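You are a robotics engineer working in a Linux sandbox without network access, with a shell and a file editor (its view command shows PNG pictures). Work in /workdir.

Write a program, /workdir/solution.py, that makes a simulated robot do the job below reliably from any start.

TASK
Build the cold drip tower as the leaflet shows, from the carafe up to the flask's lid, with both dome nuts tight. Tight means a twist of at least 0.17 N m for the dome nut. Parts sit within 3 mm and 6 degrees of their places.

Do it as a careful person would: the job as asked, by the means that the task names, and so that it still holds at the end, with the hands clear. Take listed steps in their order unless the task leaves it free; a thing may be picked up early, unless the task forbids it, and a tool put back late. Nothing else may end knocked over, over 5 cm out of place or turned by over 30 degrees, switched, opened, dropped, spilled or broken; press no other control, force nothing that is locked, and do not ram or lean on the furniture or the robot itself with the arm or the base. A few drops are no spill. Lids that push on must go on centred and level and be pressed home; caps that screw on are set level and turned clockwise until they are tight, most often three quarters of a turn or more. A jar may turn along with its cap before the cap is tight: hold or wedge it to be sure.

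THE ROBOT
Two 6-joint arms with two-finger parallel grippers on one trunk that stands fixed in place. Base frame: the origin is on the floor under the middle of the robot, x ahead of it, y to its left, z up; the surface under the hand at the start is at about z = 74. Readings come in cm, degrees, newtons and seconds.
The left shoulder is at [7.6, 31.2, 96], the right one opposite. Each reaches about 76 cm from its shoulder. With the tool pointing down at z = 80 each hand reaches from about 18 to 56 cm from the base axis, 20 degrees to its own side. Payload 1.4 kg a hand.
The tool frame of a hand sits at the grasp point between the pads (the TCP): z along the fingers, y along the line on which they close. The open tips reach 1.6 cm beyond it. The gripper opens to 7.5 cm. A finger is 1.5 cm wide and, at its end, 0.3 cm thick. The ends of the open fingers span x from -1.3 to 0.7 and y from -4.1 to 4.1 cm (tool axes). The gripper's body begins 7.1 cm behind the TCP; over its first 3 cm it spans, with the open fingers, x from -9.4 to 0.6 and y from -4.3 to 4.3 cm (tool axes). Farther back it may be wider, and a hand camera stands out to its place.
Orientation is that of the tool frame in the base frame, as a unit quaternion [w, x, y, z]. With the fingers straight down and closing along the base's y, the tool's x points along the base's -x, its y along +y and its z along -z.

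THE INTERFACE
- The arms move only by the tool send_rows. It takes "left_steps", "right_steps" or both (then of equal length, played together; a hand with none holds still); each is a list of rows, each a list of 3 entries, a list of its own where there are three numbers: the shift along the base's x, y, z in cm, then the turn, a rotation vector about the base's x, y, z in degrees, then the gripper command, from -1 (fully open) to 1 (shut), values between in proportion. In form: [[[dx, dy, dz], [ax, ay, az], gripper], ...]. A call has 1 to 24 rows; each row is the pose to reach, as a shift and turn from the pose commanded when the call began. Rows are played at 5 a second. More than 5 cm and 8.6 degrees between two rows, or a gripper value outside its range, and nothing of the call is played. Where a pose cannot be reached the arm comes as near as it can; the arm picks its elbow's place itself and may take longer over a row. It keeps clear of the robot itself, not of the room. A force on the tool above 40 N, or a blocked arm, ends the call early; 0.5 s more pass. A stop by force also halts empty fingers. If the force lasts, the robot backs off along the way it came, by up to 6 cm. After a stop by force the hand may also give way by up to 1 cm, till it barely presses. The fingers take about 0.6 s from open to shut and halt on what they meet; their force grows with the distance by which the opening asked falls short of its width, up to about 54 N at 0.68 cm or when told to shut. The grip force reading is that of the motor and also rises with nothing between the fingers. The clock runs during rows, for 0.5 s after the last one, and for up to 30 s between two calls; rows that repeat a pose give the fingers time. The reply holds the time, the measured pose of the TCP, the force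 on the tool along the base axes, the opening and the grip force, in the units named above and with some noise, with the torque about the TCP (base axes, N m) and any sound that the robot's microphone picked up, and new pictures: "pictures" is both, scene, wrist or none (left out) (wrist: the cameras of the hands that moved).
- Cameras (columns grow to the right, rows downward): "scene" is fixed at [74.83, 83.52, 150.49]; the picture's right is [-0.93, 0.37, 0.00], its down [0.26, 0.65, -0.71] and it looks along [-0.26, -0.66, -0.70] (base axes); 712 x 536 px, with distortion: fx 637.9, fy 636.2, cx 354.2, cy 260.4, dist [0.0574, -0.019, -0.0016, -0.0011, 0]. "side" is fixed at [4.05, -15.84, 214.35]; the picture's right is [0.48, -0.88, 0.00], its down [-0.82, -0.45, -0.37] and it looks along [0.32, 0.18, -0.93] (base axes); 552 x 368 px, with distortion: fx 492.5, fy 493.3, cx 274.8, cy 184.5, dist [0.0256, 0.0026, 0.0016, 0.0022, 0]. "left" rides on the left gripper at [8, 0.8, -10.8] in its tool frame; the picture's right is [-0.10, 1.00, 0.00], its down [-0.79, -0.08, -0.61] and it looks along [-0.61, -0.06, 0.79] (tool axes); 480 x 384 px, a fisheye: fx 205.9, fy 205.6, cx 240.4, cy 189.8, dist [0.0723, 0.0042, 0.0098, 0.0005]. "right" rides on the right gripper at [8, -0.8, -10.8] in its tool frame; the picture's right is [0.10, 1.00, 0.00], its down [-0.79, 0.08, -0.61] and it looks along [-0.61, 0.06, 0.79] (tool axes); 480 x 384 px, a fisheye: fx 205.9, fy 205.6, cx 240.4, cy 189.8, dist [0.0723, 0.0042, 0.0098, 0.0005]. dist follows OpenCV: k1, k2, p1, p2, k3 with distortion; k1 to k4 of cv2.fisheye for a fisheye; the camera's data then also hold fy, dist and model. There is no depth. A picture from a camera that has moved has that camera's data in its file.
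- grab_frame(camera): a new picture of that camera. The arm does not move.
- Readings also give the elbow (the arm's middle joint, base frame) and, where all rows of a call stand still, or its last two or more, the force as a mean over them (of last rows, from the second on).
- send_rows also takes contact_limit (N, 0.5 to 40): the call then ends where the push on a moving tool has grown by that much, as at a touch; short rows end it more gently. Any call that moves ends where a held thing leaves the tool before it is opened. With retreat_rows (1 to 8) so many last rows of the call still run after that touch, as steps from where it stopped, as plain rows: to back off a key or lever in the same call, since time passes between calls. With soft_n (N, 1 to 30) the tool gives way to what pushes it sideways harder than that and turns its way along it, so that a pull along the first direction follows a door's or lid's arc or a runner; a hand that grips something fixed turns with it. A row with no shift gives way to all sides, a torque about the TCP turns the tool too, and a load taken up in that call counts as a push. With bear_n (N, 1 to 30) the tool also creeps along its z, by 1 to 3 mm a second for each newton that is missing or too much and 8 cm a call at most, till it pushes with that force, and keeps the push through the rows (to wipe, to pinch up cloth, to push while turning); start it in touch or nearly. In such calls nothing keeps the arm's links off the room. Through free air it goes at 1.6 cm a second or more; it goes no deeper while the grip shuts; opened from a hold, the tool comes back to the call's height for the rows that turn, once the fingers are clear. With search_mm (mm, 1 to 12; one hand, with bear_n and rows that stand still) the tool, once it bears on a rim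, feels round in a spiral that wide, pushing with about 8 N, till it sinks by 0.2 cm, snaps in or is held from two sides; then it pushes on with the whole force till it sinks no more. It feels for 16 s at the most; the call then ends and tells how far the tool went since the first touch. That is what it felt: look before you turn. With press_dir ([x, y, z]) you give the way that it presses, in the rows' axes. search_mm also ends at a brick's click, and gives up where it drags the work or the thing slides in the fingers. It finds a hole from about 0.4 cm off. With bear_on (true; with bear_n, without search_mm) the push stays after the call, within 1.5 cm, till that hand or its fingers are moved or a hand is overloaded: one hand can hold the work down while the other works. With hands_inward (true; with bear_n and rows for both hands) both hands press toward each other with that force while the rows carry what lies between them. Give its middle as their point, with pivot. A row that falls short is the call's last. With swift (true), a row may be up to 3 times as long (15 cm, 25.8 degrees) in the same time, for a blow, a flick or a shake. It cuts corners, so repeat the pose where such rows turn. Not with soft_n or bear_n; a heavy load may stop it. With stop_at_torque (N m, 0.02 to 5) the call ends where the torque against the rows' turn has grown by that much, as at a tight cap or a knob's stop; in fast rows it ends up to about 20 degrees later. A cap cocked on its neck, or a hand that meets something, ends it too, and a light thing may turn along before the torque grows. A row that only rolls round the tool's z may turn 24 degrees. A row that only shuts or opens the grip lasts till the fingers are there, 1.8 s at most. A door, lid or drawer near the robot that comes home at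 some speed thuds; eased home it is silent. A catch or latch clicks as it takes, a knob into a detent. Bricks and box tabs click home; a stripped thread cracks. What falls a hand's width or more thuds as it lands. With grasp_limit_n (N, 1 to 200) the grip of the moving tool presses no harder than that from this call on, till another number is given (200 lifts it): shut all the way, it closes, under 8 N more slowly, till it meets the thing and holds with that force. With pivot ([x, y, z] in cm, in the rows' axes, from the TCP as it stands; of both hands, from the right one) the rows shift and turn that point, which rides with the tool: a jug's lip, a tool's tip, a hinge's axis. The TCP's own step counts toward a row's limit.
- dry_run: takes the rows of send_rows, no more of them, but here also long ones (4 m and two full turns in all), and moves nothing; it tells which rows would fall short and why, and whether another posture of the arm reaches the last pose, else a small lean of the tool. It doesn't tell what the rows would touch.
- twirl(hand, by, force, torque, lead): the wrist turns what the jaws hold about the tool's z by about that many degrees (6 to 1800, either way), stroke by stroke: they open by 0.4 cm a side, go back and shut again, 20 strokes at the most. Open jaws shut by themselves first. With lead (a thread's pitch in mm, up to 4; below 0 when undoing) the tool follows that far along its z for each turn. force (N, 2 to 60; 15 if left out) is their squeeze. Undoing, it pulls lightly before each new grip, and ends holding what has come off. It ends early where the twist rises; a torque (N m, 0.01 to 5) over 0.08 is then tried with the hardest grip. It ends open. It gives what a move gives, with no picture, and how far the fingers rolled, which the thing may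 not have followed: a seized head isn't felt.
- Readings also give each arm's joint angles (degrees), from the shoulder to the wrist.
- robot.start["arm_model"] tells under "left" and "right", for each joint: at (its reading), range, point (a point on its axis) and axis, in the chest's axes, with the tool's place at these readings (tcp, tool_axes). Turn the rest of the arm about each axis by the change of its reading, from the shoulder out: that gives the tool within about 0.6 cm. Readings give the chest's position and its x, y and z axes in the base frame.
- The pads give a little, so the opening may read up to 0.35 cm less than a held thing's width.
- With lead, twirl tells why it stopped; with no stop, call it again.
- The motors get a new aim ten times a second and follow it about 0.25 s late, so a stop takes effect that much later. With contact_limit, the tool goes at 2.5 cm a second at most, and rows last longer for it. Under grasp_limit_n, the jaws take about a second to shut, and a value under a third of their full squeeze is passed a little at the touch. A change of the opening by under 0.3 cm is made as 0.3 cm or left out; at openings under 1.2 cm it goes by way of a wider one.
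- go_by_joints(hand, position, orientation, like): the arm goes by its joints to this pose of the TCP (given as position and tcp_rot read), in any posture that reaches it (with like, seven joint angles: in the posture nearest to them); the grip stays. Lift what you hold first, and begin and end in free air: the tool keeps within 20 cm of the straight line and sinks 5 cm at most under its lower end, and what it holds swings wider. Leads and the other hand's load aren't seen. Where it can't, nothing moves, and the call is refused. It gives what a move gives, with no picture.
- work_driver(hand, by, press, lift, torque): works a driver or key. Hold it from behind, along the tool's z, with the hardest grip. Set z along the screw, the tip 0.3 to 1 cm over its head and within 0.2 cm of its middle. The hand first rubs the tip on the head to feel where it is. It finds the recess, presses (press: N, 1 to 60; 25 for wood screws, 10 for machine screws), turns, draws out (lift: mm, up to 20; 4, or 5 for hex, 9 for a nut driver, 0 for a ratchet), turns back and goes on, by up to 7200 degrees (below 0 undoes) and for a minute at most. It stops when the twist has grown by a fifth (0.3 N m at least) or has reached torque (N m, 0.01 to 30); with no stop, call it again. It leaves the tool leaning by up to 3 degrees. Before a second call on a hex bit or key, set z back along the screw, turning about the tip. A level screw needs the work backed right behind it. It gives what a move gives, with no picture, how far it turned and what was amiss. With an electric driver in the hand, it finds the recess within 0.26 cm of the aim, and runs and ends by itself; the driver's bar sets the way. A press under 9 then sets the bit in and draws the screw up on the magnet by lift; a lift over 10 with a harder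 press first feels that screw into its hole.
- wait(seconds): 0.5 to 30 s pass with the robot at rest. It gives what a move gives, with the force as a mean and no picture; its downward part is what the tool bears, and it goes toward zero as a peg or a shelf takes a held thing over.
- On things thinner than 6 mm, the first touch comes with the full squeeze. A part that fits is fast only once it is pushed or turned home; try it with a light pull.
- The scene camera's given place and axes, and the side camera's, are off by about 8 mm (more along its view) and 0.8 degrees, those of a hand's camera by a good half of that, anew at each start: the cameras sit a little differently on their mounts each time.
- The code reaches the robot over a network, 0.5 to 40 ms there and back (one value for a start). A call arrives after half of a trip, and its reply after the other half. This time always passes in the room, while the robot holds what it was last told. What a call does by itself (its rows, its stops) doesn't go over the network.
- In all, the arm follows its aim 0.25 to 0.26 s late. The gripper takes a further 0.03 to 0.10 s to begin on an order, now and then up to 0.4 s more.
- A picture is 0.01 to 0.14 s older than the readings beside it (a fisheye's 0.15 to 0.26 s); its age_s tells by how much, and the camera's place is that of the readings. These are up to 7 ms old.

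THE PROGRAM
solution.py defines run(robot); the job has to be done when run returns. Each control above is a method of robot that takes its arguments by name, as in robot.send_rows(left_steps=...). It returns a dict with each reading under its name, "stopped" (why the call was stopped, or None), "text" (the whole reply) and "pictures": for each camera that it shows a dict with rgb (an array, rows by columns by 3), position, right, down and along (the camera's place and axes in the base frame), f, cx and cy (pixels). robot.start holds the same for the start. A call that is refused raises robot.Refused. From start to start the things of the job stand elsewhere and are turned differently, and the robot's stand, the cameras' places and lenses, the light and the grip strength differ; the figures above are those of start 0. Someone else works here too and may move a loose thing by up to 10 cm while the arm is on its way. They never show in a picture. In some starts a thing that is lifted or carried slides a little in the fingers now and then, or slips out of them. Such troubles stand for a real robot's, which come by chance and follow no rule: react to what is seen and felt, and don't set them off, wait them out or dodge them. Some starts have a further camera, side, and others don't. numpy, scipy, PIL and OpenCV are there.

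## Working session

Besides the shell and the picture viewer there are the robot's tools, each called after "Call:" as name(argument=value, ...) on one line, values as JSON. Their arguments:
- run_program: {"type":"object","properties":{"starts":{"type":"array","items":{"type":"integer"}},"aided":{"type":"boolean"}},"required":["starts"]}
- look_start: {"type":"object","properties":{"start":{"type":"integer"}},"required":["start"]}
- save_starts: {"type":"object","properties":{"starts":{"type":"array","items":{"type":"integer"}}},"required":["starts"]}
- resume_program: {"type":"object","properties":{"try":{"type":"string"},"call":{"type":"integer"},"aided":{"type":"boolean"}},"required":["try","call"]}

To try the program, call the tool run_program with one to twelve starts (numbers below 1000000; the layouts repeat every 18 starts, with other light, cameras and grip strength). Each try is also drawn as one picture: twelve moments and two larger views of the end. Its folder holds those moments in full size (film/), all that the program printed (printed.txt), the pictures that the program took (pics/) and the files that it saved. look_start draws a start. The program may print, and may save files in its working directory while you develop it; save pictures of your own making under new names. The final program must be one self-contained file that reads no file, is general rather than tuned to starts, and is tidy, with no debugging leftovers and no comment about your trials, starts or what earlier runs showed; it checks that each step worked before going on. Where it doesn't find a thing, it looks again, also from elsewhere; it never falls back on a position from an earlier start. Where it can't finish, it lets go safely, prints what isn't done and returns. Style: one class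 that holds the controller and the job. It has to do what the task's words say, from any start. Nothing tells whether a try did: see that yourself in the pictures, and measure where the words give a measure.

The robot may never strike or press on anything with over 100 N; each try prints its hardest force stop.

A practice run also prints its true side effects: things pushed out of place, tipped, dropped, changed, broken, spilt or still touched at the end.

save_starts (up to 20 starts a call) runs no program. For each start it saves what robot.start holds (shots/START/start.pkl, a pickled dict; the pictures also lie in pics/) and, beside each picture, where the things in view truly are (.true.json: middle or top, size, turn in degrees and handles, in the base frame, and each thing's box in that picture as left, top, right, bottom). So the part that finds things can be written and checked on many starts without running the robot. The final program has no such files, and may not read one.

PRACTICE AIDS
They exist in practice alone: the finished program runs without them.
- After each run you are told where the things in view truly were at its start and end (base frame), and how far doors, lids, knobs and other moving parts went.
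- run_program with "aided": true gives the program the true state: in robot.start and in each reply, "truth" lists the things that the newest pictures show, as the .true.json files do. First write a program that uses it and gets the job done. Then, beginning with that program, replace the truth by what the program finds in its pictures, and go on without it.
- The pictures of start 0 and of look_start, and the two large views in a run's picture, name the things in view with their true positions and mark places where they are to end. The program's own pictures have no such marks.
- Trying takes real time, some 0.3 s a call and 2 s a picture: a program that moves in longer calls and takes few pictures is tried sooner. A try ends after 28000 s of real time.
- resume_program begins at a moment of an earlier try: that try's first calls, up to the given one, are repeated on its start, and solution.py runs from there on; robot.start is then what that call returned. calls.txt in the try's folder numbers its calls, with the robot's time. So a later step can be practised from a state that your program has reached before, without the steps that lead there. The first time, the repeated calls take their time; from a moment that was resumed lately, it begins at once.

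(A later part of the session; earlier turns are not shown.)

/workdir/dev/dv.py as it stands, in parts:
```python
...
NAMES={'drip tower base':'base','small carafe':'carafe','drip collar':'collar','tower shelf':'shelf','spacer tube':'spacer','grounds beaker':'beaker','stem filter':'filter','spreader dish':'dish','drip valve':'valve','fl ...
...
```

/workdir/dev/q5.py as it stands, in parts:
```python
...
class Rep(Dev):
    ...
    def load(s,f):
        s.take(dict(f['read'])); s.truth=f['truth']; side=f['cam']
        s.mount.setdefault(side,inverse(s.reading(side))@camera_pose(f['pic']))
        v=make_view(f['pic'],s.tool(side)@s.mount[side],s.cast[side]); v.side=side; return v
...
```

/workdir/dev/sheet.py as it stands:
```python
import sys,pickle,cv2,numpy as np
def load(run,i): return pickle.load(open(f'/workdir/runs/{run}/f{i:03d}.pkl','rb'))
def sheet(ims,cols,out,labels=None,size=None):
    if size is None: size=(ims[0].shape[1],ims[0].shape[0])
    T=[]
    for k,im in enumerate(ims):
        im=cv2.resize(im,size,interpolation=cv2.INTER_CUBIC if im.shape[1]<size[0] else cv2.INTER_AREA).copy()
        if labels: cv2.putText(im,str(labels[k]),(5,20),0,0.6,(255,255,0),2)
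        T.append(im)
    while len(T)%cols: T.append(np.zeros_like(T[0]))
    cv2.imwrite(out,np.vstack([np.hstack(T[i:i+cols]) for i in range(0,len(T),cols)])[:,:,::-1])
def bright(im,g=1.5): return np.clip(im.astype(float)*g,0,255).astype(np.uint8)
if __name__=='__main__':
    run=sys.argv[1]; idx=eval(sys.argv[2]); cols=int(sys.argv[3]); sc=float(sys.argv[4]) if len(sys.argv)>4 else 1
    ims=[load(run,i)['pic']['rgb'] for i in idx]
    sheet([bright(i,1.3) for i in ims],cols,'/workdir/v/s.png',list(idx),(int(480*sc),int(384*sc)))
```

View /workdir/v/s.png

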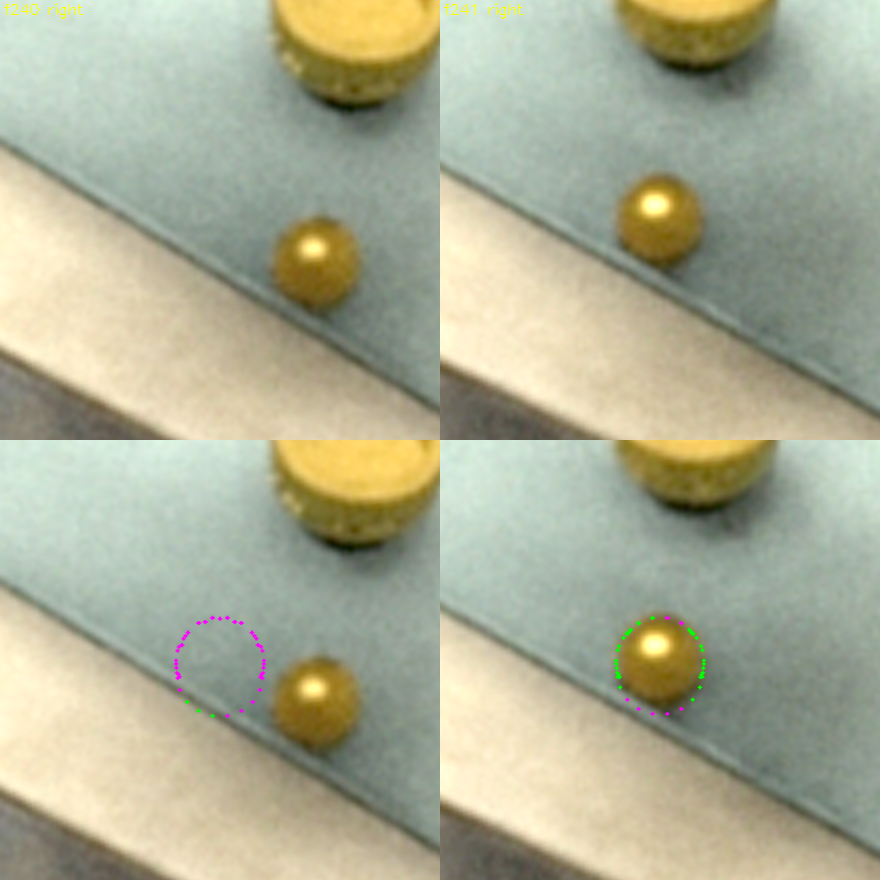

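```bash
cd /workdir/dev; cat > acc.py <<'EOT'
import json,glob,sys,numpy as np
np.set_printoptions(precision=2,suppress=True,linewidth=200)
from dv import NAMES
SUP=dict(carafe='base',collar='carafe',shelf1='base',beaker='shelf1',filter='beaker',dish='beaker',shelf2='base',valve='shelf2',seal='valve',flask='seal',lid='flask')
rows={}
for f in sorted(sum([glob.glob(f'/workdir/runs/{p}*/final.json') for p in sys.argv[1:]],[])):
    if 'tower is built' not in open(f.replace('final.json','printed.txt')).read(): continue
    T=json.load(open(f)); P={}
    for x in sorted(T,key=lambda x:x['centre'][2]):
        n=NAMES.get(x['name'])
        if n=='shelf': n='shelf2' if 'shelf1' in P else 'shelf1'
        if n: P[n]=x
    out=[]
    for n,s in SUP.items():
        if n in P and s in P:
            d=np.array(P[n]['centre'])-P[s]['centre']; e=np.array(P[n]['centre'])-P['base']['centre']
            rows.setdefault(n,[]).append([*d[:2],*e[:2],P[n]['centre'][2],P[n]['tilt']]); out.append(f'{n[:4]} {np.hypot(*d[:2]):.2f}/{np.hypot(*e[:2]):.2f}')
    print(f.split('/')[-2],' '.join(out))
for n,r in rows.items():
    r=np.array(r); print(n,'mean',r.mean(0),'max sup %.2f base %.2f'%(np.hypot(r[:,0],r[:,1]).max(),np.hypot(r[:,2],r[:,3]).max()),'z',r[:,4].min(),r[:,4].max(),'tilt',r[:,5].max())
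EOT
python3 acc.py 055 059; python3 -c "
import json;T=json.load(open('/workdir/runs/059_start126/final.json'))
for x in T[:3]+T[8:10]: print(x)"; grep -h "miss" ../runs/059_start126/log.txt | cut -c1-170
```

```text
055_start56 cara 0.14/0.14 coll 0.00/0.14 shel 0.10/0.10 beak 0.00/0.10 filt 0.10/0.00 dish 0.10/0.14 shel 0.10/0.10 valv 0.00/0.10 seal 0.00/0.10 flas 0.14/0.22 lid 0.00/0.22
055_start59 cara 0.00/0.00 coll 0.14/0.14 shel 0.10/0.10 beak 0.14/0.10 filt 0.22/0.32 dish 0.10/0.20 shel 0.10/0.10 valv 0.10/0.00 seal 0.10/0.10 flas 0.10/0.00 lid 0.10/0.10
055_start64 cara 0.00/0.00 coll 0.10/0.10 shel 0.10/0.10 beak 0.10/0.00 filt 0.14/0.14 dish 0.10/0.10 shel 0.00/0.00 valv 0.00/0.00 seal 0.00/0.00 flas 0.14/0.14 lid 0.00/0.14
055_start66 cara 0.00/0.00 coll 0.10/0.10 shel 0.00/0.00 beak 0.14/0.14 filt 0.20/0.14 dish 0.10/0.22 shel 0.10/0.10 valv 0.10/0.00 seal 0.10/0.10 flas 0.00/0.10 lid 0.00/0.10
055_start68 cara 0.10/0.10 coll 0.00/0.10 shel 0.14/0.14 beak 0.10/0.22 filt 0.22/0.14 dish 0.00/0.22 shel 0.10/0.10 valv 0.10/0.00 seal 0.10/0.10 flas 0.10/0.14 lid 0.10/0.10
055_start69 cara 0.10/0.10 coll 0.00/0.10 shel 0.00/0.00 beak 0.00/0.00 filt 0.10/0.10 dish 0.00/0.00 shel 0.10/0.10 valv 0.00/0.10 seal 0.10/0.14 flas 0.00/0.14 lid 0.00/0.14
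055_start70 cara 0.10/0.10 coll 0.10/0.00 shel 0.10/0.10 beak 0.00/0.10 filt 0.10/0.00 dish 0.00/0.10 shel 0.00/0.00 valv 0.10/0.10 seal 0.00/0.10 flas 0.14/0.10 lid 0.14/0.22
055_start79 cara 0.10/0.10 coll 922.92/922.89 shel 0.10/0.10 beak 0.10/0.20 filt 0.10/0.30 dish 0.10/0.10 shel 0.00/0.00 valv 0.00/0.00 seal 0.00/0.00 flas 0.00/0.00 lid 0.10/0.10
059_start121 cara 0.00/0.00 coll 0.10/0.10 shel 0.10/0.10 beak 0.10/0.14 filt 0.14/0.20 dish 0.10/0.22 shel 0.10/0.10 valv 0.00/0.10 seal 0.14/0.10 flas 0.10/0.00 lid 0.10/0.10
059_start123 cara 0.14/0.14 coll 0.10/0.10 shel 0.10/0.10 beak 0.10/0.14 filt 0.14/0.20 dish 0.14/0.20 shel 0.00/0.00 valv 0.10/0.10 seal 0.00/0.10 flas 0.10/0.20 lid 0.10/0.30
059_start125 cara 0.00/0.00 coll 0.00/0.00 shel 0.10/0.10 beak 0.00/0.10 filt 0.20/0.30 dish 0.10/0.20 shel 0.00/0.00 valv 0.10/0.10 seal 0.14/0.10 flas 0.00/0.10 lid 0.00/0.10
059_start126 cara 0.00/0.00 coll 0.10/0.10 shel 0.10/0.10 beak 0.10/0.20 filt 0.10/0.30 dish 0.10/0.30 shel 0.14/0.14 valv 0.00/0.14 seal 0.10/0.10 flas 0.00/0.10 lid 0.10/0.14
059_start127 cara 0.00/0.00 coll 0.10/0.10 shel 0.14/0.14 beak 0.10/0.10 filt 0.10/0.00 dish 0.14/0.10 shel 0.14/0.14 valv 0.00/0.14 seal 0.00/0.14 flas 0.00/0.14 lid 0.10/0.22
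059_start129 cara 0.10/0.10 coll 0.10/0.20 shel 0.10/0.10 beak 0.00/0.10 filt 0.14/0.10 dish 0.10/0.14 shel 0.00/0.00 valv 0.10/0.10 seal 0.14/0.10 flas 0.14/0.10 lid 0.14/0.10
059_start131 cara 0.10/0.10 coll 0.10/0.00 shel 0.10/0.10 beak 0.00/0.10 filt 0.10/0.14 dish 0.14/0.22 shel 0.00/0.00 valv 0.14/0.14 seal 0.00/0.14 flas 0.10/0.10 lid 0.14/0.10
059_start133 cara 0.00/0.00 coll 0.10/0.10 shel 0.10/0.10 beak 0.00/0.10 filt 0.10/0.14 dish 0.00/0.10 shel 0.00/0.00 valv 0.14/0.14 seal 0.00/0.14 flas 0.10/0.10 lid 0.14/0.10
059_start134 cara 0.14/0.14 coll 0.10/0.22 shel 0.00/0.00 beak 0.10/0.10 filt 0.10/0.20 dish 0.10/0.20 shel 0.00/0.00 valv 0.10/0.10 seal 0.10/0.14 flas 0.10/0.10 lid 0.10/0.00
carafe mean [ 0.02 -0.02  0.02 -0.02 79.9   0.  ] max sup 0.14 base 0.14 z 79.9 79.9 tilt 0.0
collar mean [ -52.35   14.22  -52.33   14.2  -273.44    0.  ] max sup 922.92 base 922.89 z -5998.9 84.4 tilt 0.0
shelf1 mean [ 0.03 -0.02  0.03 -0.02 88.1   0.  ] max sup 0.14 base 0.14 z 88.1 88.1 tilt 0.0
beaker mean [ 0.02 -0.    0.05 -0.02 91.1   0.  ] max sup 0.14 base 0.22 z 91.1 91.1 tilt 0.0
filter mean [ 0.04  0.02  0.09 -0.   91.4   0.  ] max sup 0.22 base 0.32 z 91.4 91.4 tilt 0.0
dish mean [ 0.02 -0.03  0.07 -0.05 94.9   0.  ] max sup 0.14 base 0.30 z 94.9 94.9 tilt 0.0
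shelf2 mean [ 0.02  0.02  0.02  0.02 99.8   0.  ] max sup 0.14 base 0.14 z 99.8 99.8 tilt 0.0
valve mean [ -0.02   0.01   0.     0.02 100.2    0.  ] max sup 0.14 base 0.14 z 100.2 100.2 tilt 0.0
seal mean [  0.     0.     0.     0.02 101.92   0.24] max sup 0.14 base 0.14 z 101.9 102.0 tilt 2.0
flask mean [ -0.01   0.02  -0.01   0.05 105.92   0.18] max sup 0.14 base 0.22 z 105.9 106.0 tilt 2.0
lid mean [ -0.     0.01  -0.01   0.06 111.52   0.18] max sup 0.14 base 0.30 z 111.5 111.6 tilt 2.0
{'name': 'drip tower base', 'centre': [40.0, 5.6, 87.8], 'size': [22.0, 13.0, 27.6], 'yaw': -85.0, 'tilt': 0, 'foot_top_z': [74.0, 101.6]}
{'name': 'small carafe', 'centre': [40.0, 5.6, 79.9], 'size': [5.8, 5.8, 8.6], 'yaw': -87.0, 'tilt': 0, 'foot_top_z': [75.6, 84.2]}
{'name': 'drip collar', 'centre': [40.1, 5.6, 84.4], 'size': [5.0, 5.0, 2.2], 'yaw': 95.0, 'tilt': 0, 'foot_top_z': [83.3, 85.5]}
{'name': 'stem filter', 'centre': [40.3, 5.6, 91.4], 'size': [4.8, 4.8, 4.7], 'yaw': -120.0, 'tilt': 0, 'foot_top_z': [89.1, 93.8]}
{'name': 'spreader dish', 'centre': [40.3, 5.6, 94.9], 'size': [5.8, 5.8, 1.7], 'yaw': -94.0, 'tilt': 0, 'foot_top_z': [94.0, 95.7]}
[52 135s]    miss [  8.43  -0.73 -10.39  -0.93  -0.2    0.  ] true [-8.6  0.6 10.4] 1 F [-0.9, 0.4, -0.5] lag [ 0.31 -0.14  0.12] gap 5.71
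[55 139s]    miss [ 0.51 -0.24 -1.75 -0.96 -1.21  0.  ] true [-0.7  0.2  1.8] 1 F [-1.5, 1.4, 0.3] lag [ 0.46 -0.22  0.3 ] gap 5.71
[58 141s]    miss [-0.11  0.17 -1.54  0.26  0.34 -0.  ] true [-0.1 -0.2  1.6] 1 F [0.4, -0.8, -0.3] lag [ 0.32 -0.04 -0.02] gap 5.71
[61 144s]    miss [ 0.03 -0.05 -0.89  0.02  0.35 -0.  ] true [-0.2  0.   0.9] 0 F [0.4, 0.5, -1.6] lag [ 0.35 -0.07  0.15] gap 5.71
[64 147s]    miss [-0.03  0.02 -0.02  0.4   0.32 -0.  ] true [-0.1  0.   0. ] 1 F [0.2, 0.4, -0.2] lag [ 0.25 -0.09 -0.  ] gap 5.71
[69 153s]    miss [-0.01 -0.03  0.07 -0.28  0.13  0.  ] true [0. 0. 0.] 0 F [1.2, 0.1, -0.1] lag [-0.07  0.13  0.09] gap 7.22
[86 185s]    miss [ 6.89 -1.41 -9.78 -0.3   0.34  0.  ] true [-6.87  1.44  9.61] 1 F [0.7, -1.7, 1.0] lag [ 0.11 -0.19  0.13] gap 4.9
[89 188s]    miss [ 0.15  0.01 -2.56 -0.23 -0.84  0.  ] true [-0.17  0.03  2.31] 0 F [0.6, 0.3, 1.0] lag [ 0.16 -0.03 -0.19] gap 4.9
[92 191s]    miss [-0.   -0.05 -1.5   0.63 -0.03  0.  ] true [-0.07  0.12  1.31] 0 F [-0.1, -0.3, -1.2] lag [ 0.11 -0.09 -0.06] gap 4.9
[95 194s]    miss [-0.04 -0.11 -0.09  0.9   0.62 -0.  ] true [0.12 0.1  0.11] 1 F [0.3, 1.1, 1.5] lag [ 0.15 -0.07 -0.05] gap 4.9
[100 199s]    miss [-0.02 -0.03 -0.05  0.02  1.25 -0.  ] true [0.01 0.01 0.01] 0 F [1.7, -2.6, -0.8] lag [-0.2   0.11 -0.06] gap 6.41
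[115 233s]    miss [  1.25   0.34 -16.8   -0.36   9.49  -0.63] true [-1.39 -0.3  16.8 ] 9 F [-1.1, -2.5, -1.8] lag [0.08 0.15 0.19] gap 2.35
[118 235s]    miss [  0.4   -0.16 -15.46  -0.44   9.41  -0.35] true [-0.49  0.1  15.4 ] 9 F [-4.2, -4.1, -3.4] lag [0.18 0.12 0.19] gap 2.35
[121 236s]    miss [  0.     0.12 -14.93  -0.51   7.99   0.14] true [-0.09 -0.1  14.9 ] 8 F [-0.6, -1.6, -0.9] lag [0.2  0.13 0.02] gap 2.35
[124 238s]    miss [ -0.01  -0.08 -14.3   -0.3    6.86  -0.13] true [-0.09  0.1  14.3 ] 7 F [-1.5, -2.1, -2.3] lag [0.2  0.05 0.33] gap 2.35
[127 240s]    miss [ -0.12  -0.   -13.71  -0.99   4.75  -0.24] true [ 0.11  0.   13.7 ] 5 F [-1.4, -1.5, -1.4] lag [0.15 0.06 0.02] gap 2.35
[130 243s]    miss [ -0.03   0.11 -10.15  -0.48   0.29   0.07] true [ 0.01 -0.1  10.1 ] 0 F [0.2, 0.6, -0.3] lag [ 0.24  0.13 -0.12] gap 2.35
[133 246s]    miss [-0.04  0.07 -5.79  0.12 -0.36  0.08] true [ 0.01 -0.1   5.8 ] 1 F [2.0, 2.2, -0.3] lag [0.19 0.11 0.6 ] gap 2.35
[136 249s]    miss [-0.02  0.11 -1.97 -0.23 -0.07  0.1 ] true [ 0.01 -0.1   2.  ] 0 F [0.4, 0.9, 0.1] lag [0.21 0.12 0.15] gap 2.35
[139 251s]    miss [-0.06  0.03 -0.15 -0.52 -0.01  0.  ] true [0.11 0.   0.2 ] 0 F [0.4, 0.6, -0.1] lag [ 0.17  0.07 -0.09] gap 2.35
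[144 256s]    miss [-0.05  0.01  0.06 -0.25  0.22 -0.02] true [0.01 0.   0.  ] 0 F [1.1, 1.4, 0.1] lag [-0.07  0.04  0.12] gap 0.87
[159 288s]    miss [ 2.62 -0.04 -4.7  -1.04  1.87  0.  ] true [-2.8  0.   4.7] 2 F [0.5, -1.3, -0.4] lag [ 0.27 -0.06  0.42] gap 5.49
[162 292s]    miss [ 0.34 -0.08 -2.76 -0.23 -0.1   0.  ] true [-0.3  0.1  2.8] 0 F [-0.5, -0.8, 0.7] lag [ 0.28 -0.05 -0.04] gap 5.49
[165 294s]    miss [ 0.12 -0.07 -1.81 -0.29 -0.19  0.  ] true [-0.1  0.1  1.8] 0 F [-0.5, 0.3, 0.4] lag [ 0.39 -0.13  0.04] gap 5.49
[168 298s]    miss [ 0.02 -0.04 -1.66 -0.04 -0.17  0.  ] true [0.  0.  1.7] 0 F [-0.1, -0.1, -0.5] lag [ 0.36 -0.14  0.1 ] gap 5.49
[171 300s]    miss [ 0.09 -0.06 -0.48  0.46 -1.24  0.  ] true [0.1 0.  0.5] 0 F [-0.1, -1.4, -0.3] lag [ 0.33 -0.14  0.09] gap 5.49
[174 303s]    miss [-0.05  0.03  0.03 -0.05  0.18  0.  ] true [0.1 0.  0. ] 0 F [-0.5, -1.0, 3.3] lag [ 0.33 -0.07 -0.16] gap 5.49
[179 308s]    miss [-0.08  0.02  0.    0.01  0.08 -0.  ] true [0.1 0.  0. ] 0 F [1.2, -1.7, 0.1] lag [-0.12 -0.01 -0.03] gap 6.97
[196 341s]    miss [ 1.2  -0.46 -8.51 -0.24  0.13  0.  ] true [-1.09  0.4   8.37] 0 F [-1.5, 0.2, -0.3] lag [ 0.19 -0.06  0.12] gap 1.29
[199 344s]    miss [ 0.14 -0.07 -7.13 -0.36  0.23  0.  ] true [-0.09 -0.01  7.07] 0 F [0.9, -0.1, 0.9] lag [ 0.15 -0.04 -0.13] gap 1.29
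[202 346s]    miss [-0.06 -0.01 -6.27  0.09 -0.16  0.  ] true [ 0.21 -0.11  6.17] 0 F [-1.3, -0.2, 0.3] lag [ 0.07 -0.03 -0.21] gap 1.29
[205 349s]    miss [ 0.03 -0.07 -4.5  -0.2  -0.5   0.  ] true [ 0.11 -0.01  4.37] 1 F [0.4, -1.2, 0.2] lag [ 0.08 -0.07  0.09] gap 1.29
[208 352s]    miss [ 0.02 -0.08 -0.49 -0.07 -0.16  0.  ] true [ 0.11 -0.    0.37] 0 F [-0.4, -0.4, -0.3] lag [ 0.09 -0.1  -0.17] gap 1.29
[211 354s]    miss [-0.   -0.06 -0.04  0.04  0.01 -0.  ] true [ 0.11 -0.   -0.03] 0 F [-0.4, -0.7, 3.1] lag [ 0.09 -0.1  -0.55] gap 1.29
[216 358s]    miss [-0.01 -0.04 -0.03  0.02  0.01 -0.  ] true [ 0.11 -0.   -0.13] 0 F [1.8, -1.7, -0.1] lag [-0.04  0.04  0.09] gap 1.99
[231 384s]    miss [ 0.82 -0.11 -3.89  0.99 -0.62  0.  ] true [-0.88  0.09  3.81] 1 F [-1.3, 1.7, -2.0] lag [-0.03 -0.16  0.24] gap 5.66
[234 386s]    miss [ 0.28  0.12 -2.29  0.32 -0.41  0.  ] true [-0.28 -0.21  2.21] 1 F [0.5, -0.2, 0.8] lag [ 0.16 -0.01 -0.17] gap 5.66
[237 391s]    miss [ 0.01 -0.02 -1.06 -0.48  0.01  0.  ] true [ 0.02 -0.01  1.01] 0 F [0.3, 1.3, -2.0] lag [ 0.24 -0.04  0.1 ] gap 5.66
[240 394s]    miss [-0.05 -0.01 -0.   -0.05  0.06  0.  ] true [ 0.03 -0.01  0.01] 0 F [2.7, -2.6, 2.3] lag [ 0.15  0.01 -0.  ] gap 5.66
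[245 399s]    miss [-0.04 -0.01 -0.01  0.05 -1.15  0.  ] true [ 0.03 -0.12  0.01] 0 F [1.5, -1.1, 0.7] lag [-0.18  0.13  0.03] gap 7.17
[261 430s]    miss [  1.06   1.01 -15.24   1.39  -1.22   0.  ] true [-0.94 -0.93 15.25] 1 F [1.7, 0.3, -0.5] lag [-0.03  0.15  0.61] gap 1.57
[264 432s]    miss [  0.39   0.43 -13.97   1.21  -0.99   0.  ] true [-0.34 -0.43 13.95] 1 F [0.5, 0.1, -0.7] lag [0.24 0.31 0.45] gap 1.57
[267 433s]    miss [  0.04  -0.04 -13.21   0.37  -0.45   0.  ] true [ 0.06 -0.03 13.25] 0 F [4.0, 3.4, 2.7] lag [0.21 0.21 0.76] gap 1.57
[270 435s]    miss [  0.03  -0.05 -12.27  -0.03  -0.01   0.  ] true [-0.04 -0.03 12.25] 0 F [1.2, 0.8, -0.1] lag [0.21 0.17 0.71] gap 1.57
[273 438s]    miss [ 0.06 -0.04 -8.23  0.06  0.1  -0.  ] true [-0.04 -0.03  8.25] 0 F [2.4, 1.1, 0.7] lag [0.29 0.12 0.83] gap 1.57
[276 441s]    miss [ 0.01 -0.04 -4.45 -0.2   0.28  0.  ] true [-0.04 -0.03  4.45] 1 F [0.9, 1.0, -0.7] lag [0.25 0.18 0.57] gap 1.57
[279 444s]    miss [-0.06 -0.06 -1.07 -0.27  0.7   0.  ] true [ 0.06 -0.03  1.05] 1 F [-0.1, 0.8, 0.0] lag [0.22 0.2  0.14] gap 1.57
[282 446s]    miss [-0.   -0.09 -0.13 -0.39  0.39  0.  ] true [-0.04 -0.03  0.15] 1 F [1.2, 0.4, 0.3] lag [0.24 0.18 0.37] gap 1.57
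[287 450s]    miss [-0.02 -0.09  0.06  0.08 -0.05  0.  ] true [ 0.06  0.07 -0.05] 0 F [1.0, -0.7, 0.0] lag [-0.1  -0.09  0.12] gap 2.97
[302 479s]    miss [  1.12   1.26 -15.14  -0.27  -0.03   0.  ] true [-1.25 -1.37 15.15] 1 F [-0.5, -2.0, -2.4] lag [0.14 0.27 0.75] gap 1.51
[305 480s]    miss [  0.38   0.32 -13.78   1.16  -1.01   0.  ] true [-0.45 -0.27 13.75] 1 F [1.4, 0.2, 0.1] lag [0.16 0.22 0.58] gap 1.51
[308 482s]    miss [  0.16   0.08 -12.91   0.94  -0.63   0.  ] true [-0.26  0.03 12.85] 1 F [2.2, 2.3, -0.2] lag [0.22 0.18 1.24] gap 1.51
[311 483s]    miss [ -0.01  -0.09 -13.35   0.2   -0.07   0.  ] true [-0.16  0.13 13.25] 0 F [1.5, 2.7, 0.5] lag [0.18 0.11 1.34] gap 1.51
[314 485s]    miss [  0.01  -0.06 -12.24  -0.33   0.4    0.  ] true [-0.16  0.03 12.15] 1 F [0.9, 2.6, 0.8] lag [0.22 0.07 1.24] gap 1.51
[317 488s]    miss [ 0.01 -0.01 -8.49 -0.42  0.38  0.  ] true [-0.16 -0.07  8.45] 1 F [0.7, 2.1, 0.3] lag [0.25 0.14 1.07] gap 1.51
[320 491s]    miss [-0.08 -0.05 -5.08 -1.11  0.86  0.  ] true [-0.06 -0.07  5.05] 1 F [1.2, 0.8, 0.2] lag [0.2  0.15 0.76] gap 1.51
[323 494s]    miss [-0.12 -0.06 -2.16 -0.99  1.11  0.  ] true [-0.06 -0.07  2.25] 1 F [0.9, 1.9, 0.1] lag [0.2  0.16 0.25] gap 1.51
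[326 496s]    miss [-0.08 -0.07 -0.8  -0.85  0.91  0.  ] true [-0.06 -0.07  0.75] 1 F [0.8, 1.2, -0.4] lag [0.22 0.13 0.39] gap 1.51
[329 497s]    miss [-0.08 -0.06 -0.49 -0.68  1.07  0.  ] true [-0.06 -0.07  0.55] 1 F [-0.6, 0.4, -1.1] lag [0.23 0.15 0.52] gap 1.51
[332 499s]    miss [-0.09 -0.08 -0.36 -1.07  1.09  0.  ] true [-0.06 -0.07  0.45] 1 F [0.8, 2.0, -0.3] lag [0.21 0.18 0.64] gap 1.51
[335 503s]    miss [ 0.06  0.03 -0.1  -0.7   0.12  0.  ] true [-0.16 -0.07  0.15] 0 F [1.9, 2.8, -1.3] lag [-0.46 -0.78 -0.84] gap 1.51
[340 508s]    miss [-0.04 -0.08  0.01 -0.18  0.01  0.  ] true [-0.06  0.03 -0.05] 0 F [3.7, 3.7, 0.3] lag [-0.08 -0.01  0.31] gap 3.02
[376 565s]    miss [ 1.36  0.5  -4.97  0.13  9.05 -0.14] true [-1.52 -0.48  4.9 ] 9 F [-0.6, -0.8, -1.2] lag [0.31 0.12 0.41] gap 2.41
[379 567s]    miss [ 0.29  0.09 -3.86 -0.35  9.43 -0.21] true [-0.52 -0.08  3.8 ] 9 F [1.3, 1.2, 1.0] lag [0.3  0.13 0.08] gap 2.41
[382 568s]    miss [-0.05  0.08 -2.89 -0.36  7.73  0.05] true [-0.12 -0.07  2.9 ] 7 F [0.8, 2.3, 1.7] lag [0.25 0.15 0.21] gap 2.41
[385 570s]    miss [-0.03 -0.01 -1.65 -0.23  4.32 -0.38] true [-0.12  0.03  1.7 ] 4 F [-1.9, -1.3, -1.9] lag [0.25 0.15 0.29] gap 2.41
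[388 573s]    miss [-0.07 -0.01  0.01 -0.18  0.54  0.05] true [-0.02  0.03  0.  ] 0 F [-1.8, -1.6, -1.6] lag [ 0.24  0.11 -0.07] gap 2.41
[393 578s]    miss [-0.12 -0.05  0.05 -0.27  0.05 -0.01] true [-0.02  0.03  0.  ] 0 F [1.6, 1.7, 1.6] lag [-0.04 -0.01  0.22] gap 0.84
[407 600s]    miss [ 0.87  0.87 -4.16 -0.91 -0.36  0.  ] true [-0.95 -0.9   4.11] 1 F [-1.0, -0.4, -1.8] lag [0.1  0.1  0.21] gap 2.3
[410 604s]    miss [ 0.12  0.13 -2.43  0.45 -0.31  0.  ] true [-0.25 -0.1   2.41] 2 F [2.7, 2.0, 0.6] lag [0.12 0.13 0.25] gap 2.3
[413 606s]    miss [ 0.08 -0.02 -1.76  0.22 -0.26  0.  ] true [-0.05  0.    1.71] 1 F [-4.0, -3.0, -3.6] lag [0.13 0.11 0.43] gap 2.3
[416 608s]    miss [-0.08 -0.04 -0.77  0.12 -0.    0.  ] true [0.05 0.   0.71] 0 F [0.3, 0.0, -0.5] lag [0.08 0.06 0.09] gap 2.3
[508 797s]    miss [ 0.05  0.04 -0.    0.32 -0.85  0.  ] true [0.05 0.01 0.01] 0 F [0.4, 1.4, 0.7] lag [-0.1  -0.2  -0.06] gap 3.78
[526 834s]    miss [ 1.71 -0.28 -4.6  -0.04 -1.15  0.  ] true [-1.91  0.26  4.49] 2 F [-1.2, -0.4, -1.8] lag [ 0.18 -0.06  0.18] gap 2.32
[529 837s]    miss [ 0.23 -0.14 -2.57 -0.2  -0.54  0.  ] true [-0.31  0.16  2.49] 2 F [-1.1, 0.7, -1.0] lag [ 0.22 -0.06  0.11] gap 2.32
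[532 838s]    miss [-0.02 -0.05 -1.9   0.08  0.11 -0.  ] true [-0.11  0.06  1.79] 1 F [2.4, -1.1, 1.0] lag [ 0.22 -0.03  0.1 ] gap 2.32
[535 840s]    miss [-0.04 -0.   -0.8  -0.14 -0.45  0.  ] true [-0.11 -0.04  0.69] 0 F [0.7, 0.7, 3.2] lag [ 0.16 -0.09 -0.21] gap 2.32
[538 842s]    miss [-0.03  0.03 -0.82  0.39  0.3  -0.  ] true [-0.11 -0.04  0.69] 0 F [-0.5, 0.1, 5.1] lag [ 0.15 -0.03 -0.71] gap 2.32
[541 846s]    miss [-0.05  0.02 -0.8  -0.36  0.32  0.  ] true [-0.11 -0.04  0.69] 0 F [-1.4, 0.3, 2.1] lag [-0.67  0.37 -1.33] gap 2.32
[634 1036s]    miss [-0.12 -0.   -0.03 -0.1   0.25  0.  ] true [-0.12  0.05 -0.01] 0 F [1.5, 0.6, 0.2] lag [-0.18  0.16 -0.03] gap 3.78
[650 1063s]    miss [ 1.5   1.13 -4.37  1.68 -1.47  0.  ] true [-1.5  -1.1   4.27] 1 F [-1.3, -2.1, -2.7] lag [0.45 0.27 0.78] gap 4.9
[653 1066s]    miss [ 0.6   0.47 -3.05  1.86 -1.62  0.  ] true [-0.6  -0.5   2.97] 1 F [0.8, 0.3, -0.3] lag [0.49 0.33 0.65] gap 4.9
[656 1068s]    miss [ 0.04  0.1  -2.09  0.85 -0.66  0.  ] true [-0.   -0.1   2.07] 1 F [2.2, 2.1, -0.4] lag [0.44 0.32 1.33] gap 4.9
[659 1070s]    miss [-0.08 -0.01 -2.75 -0.21  0.31  0.  ] true [-0.   -0.    2.67] 2 F [1.3, 2.0, -0.3] lag [0.45 0.32 1.29] gap 4.9
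[662 1073s]    miss [ 0.04  0.1  -1.34  0.33 -0.13  0.  ] true [-0.   -0.1   1.27] 1 F [1.5, 1.1, -1.1] lag [0.47 0.38 1.41] gap 4.9
[665 1076s]    miss [-0.03  0.02 -0.08  0.08  0.36 -0.  ] true [-0.   -0.    0.07] 2 F [1.7, 2.1, 0.0] lag [0.44 0.3  0.93] gap 4.9
[670 1081s]    miss [ 0.02  0.05  0.04  1.05 -1.69  0.  ] true [-0.   -0.   -0.03] 0 F [1.3, 1.5, 0.3] lag [ 0.12 -0.07  0.1 ] gap 6.38
[686 1109s]    miss [ 1.3  -0.95 -4.73  0.49  0.02 -0.  ] true [-1.47  0.96  4.65] 1 F [-0.3, 1.3, -1.8] lag [ 0.06 -0.04 -0.04] gap 4.0
[689 1112s]    miss [ 0.05 -0.12 -3.07 -0.03 -0.42  0.  ] true [-0.16  0.06  2.95] 0 F [0.6, 0.3, 1.0] lag [ 0.1  -0.01 -0.1 ] gap 4.0
[692 1114s]    miss [-0.12 -0.08 -1.91 -0.39 -0.24  0.  ] true [ 0.05 -0.04  1.75] 0 F [5.0, -1.9, 2.4] lag [-0.03 -0.04  0.04] gap 4.0
[695 1116s]    miss [-0.06 -0.01 -1.97 -0.23 -0.03  0.  ] true [-0.14 -0.04  1.85] 0 F [3.8, -1.6, 2.3] lag [-0.06 -0.01  0.08] gap 4.0
[698 1118s]    miss [ 0.05  0.06 -1.3  -0.3  -0.57  0.  ] true [-0.13 -0.13  1.15] 1 F [-1.1, 1.1, -0.4] lag [-0.07  0.02 -0.38] gap 4.0
[701 1120s]    miss [ 0.04  0.08 -1.29 -0.61 -0.84  0.  ] true [-0.02 -0.14  1.15] 1 F [1.8, 0.1, 2.5] lag [-0.07  0.08 -0.41] gap 4.0
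[704 1125s]    miss [ 0.03  0.09 -1.09 -1.41 -1.83  0.  ] true [-0.02 -0.13  0.95] 3 F [0.0, 0.5, 1.3] lag [-0.89  0.56 -1.28] gap 4.0
[709 1130s]    miss [ 0.02  0.04 -1.11 -1.38 -2.29  0.  ] true [-0.01 -0.14  0.95] 3 F [0.9, 0.6, 0.6] lag [-0.19  0.15 -0.1 ] gap 5.8
[713 1134s]    miss [ 0.03 -0.   -1.1  -1.32 -2.33  0.  ] true [-0.01 -0.13  0.95] 3 F [4.2, -3.4, 3.8] lag [ 0.11 -0.01 -0.19] gap 3.0
[719 1142s]    miss [ 0.09 -0.09 -0.69 -5.68 -9.39  0.  ] true [ 0.09 -0.13  0.55] 11 F [-1.3, 1.4, -1.4] lag [ 0.02  0.06 -0.26] gap 3.0
[723 1145s]    miss [ 0.09 -0.09 -0.7  -5.72 -9.3   0.  ] true [ 0.09 -0.13  0.55] 11 F [-3.7, 1.7, -2.5] lag [ 0.06 -0.2  -0.21] gap 0.59
[730 1155s]    miss [-0.03 -0.   -0.27  2.06  3.75 -0.  ] true [-0.01 -0.03  0.15] 5 F [-4.7, 1.7, -4.3] lag [ 0.07 -0.05 -0.15] gap 0.0
[734 1158s]    miss [-0.03 -0.   -0.27  2.04  3.58 -0.  ] true [-0.01 -0.03  0.15] 5 F [-0.9, 0.6, -1.1] lag [ 0.15  0.07 -0.29] gap 0.0
[740 1167s]    miss [ 0.02  0.   -0.14  0.16 -1.4   0.  ] true [-0.01 -0.03  0.05] 1 F [-5.4, 3.9, -5.3] lag [ 0.18  0.12 -0.13] gap 0.0
[755 1188s]    miss [ 1.2  -1.18 -4.63 -0.76 -0.55  0.  ] true [-1.21  1.1   4.6 ] 0 F [-1.1, 1.5, -1.8] lag [ 0.12 -0.24  0.38] gap 5.74
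[758 1191s]    miss [ 0.28 -0.36 -2.99 -0.95 -1.12  0.  ] true [-0.21  0.3   3.  ] 1 F [1.1, -1.0, -0.2] lag [ 0.17 -0.25  0.37] gap 5.74
[761 1194s]    miss [ 0.05  0.   -2.16 -0.26 -0.55  0.  ] true [-0.01 -0.    2.2 ] 0 F [2.7, -0.7, 0.6] lag [ 0.16 -0.22  0.72] gap 5.74
[764 1196s]    miss [ 0.03  0.05 -1.29  0.37 -0.13  0.  ] true [-0.01 -0.1   1.3 ] 1 F [1.5, -1.0, -0.1] lag [ 0.17 -0.19  0.62] gap 5.74
[767 1199s]    miss [ 0.02  0.05 -0.04  0.3   0.35 -0.  ] true [-0.11 -0.    0.1 ] 1 F [-1.9, 0.7, -1.7] lag [ 0.2  -0.2   0.38] gap 5.74
[773 1207s]    miss [ 0.01  0.07 -0.    0.08 -0.21  0.  ] true [-0.01 -0.    0.1 ] 0 F [1.4, -0.6, 1.9] lag [-0.23  0.16 -0.24] gap 7.14
[789 1234s]    miss [ 1.23 -0.69 -3.62 -0.93 -0.48  0.  ] true [-1.43  0.68  3.55] 1 F [1.5, -0.8, 1.9] lag [ 0.09 -0.05  0.15] gap 1.46
[792 1236s]    miss [ 0.08 -0.01 -1.78 -0.93 -0.47  0.  ] true [-0.24  0.09  1.65] 1 F [-0.4, 0.0, -1.8] lag [0.03 0.04 0.35] gap 1.46
[795 1238s]    miss [ 0.02 -0.02 -1.54  0.06 -0.07  0.  ] true [-0.14  0.1   1.45] 1 F [0.5, -0.9, 0.9] lag [0.02 0.04 0.19] gap 1.46
[798 1240s]    miss [-0.04  0.   -0.09  0.35  1.33 -0.  ] true [-0.04  0.1   0.05] 1 F [0.5, -0.1, 1.4] lag [ 0.02  0.02 -0.01] gap 1.46
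[804 1247s]    miss [-0.02 -0.03 -0.11  0.29  0.09 -0.  ] true [-0.04  0.11 -0.05] 0 F [1.0, 0.0, 2.1] lag [-0.18  0.11 -0.09] gap 2.97
```

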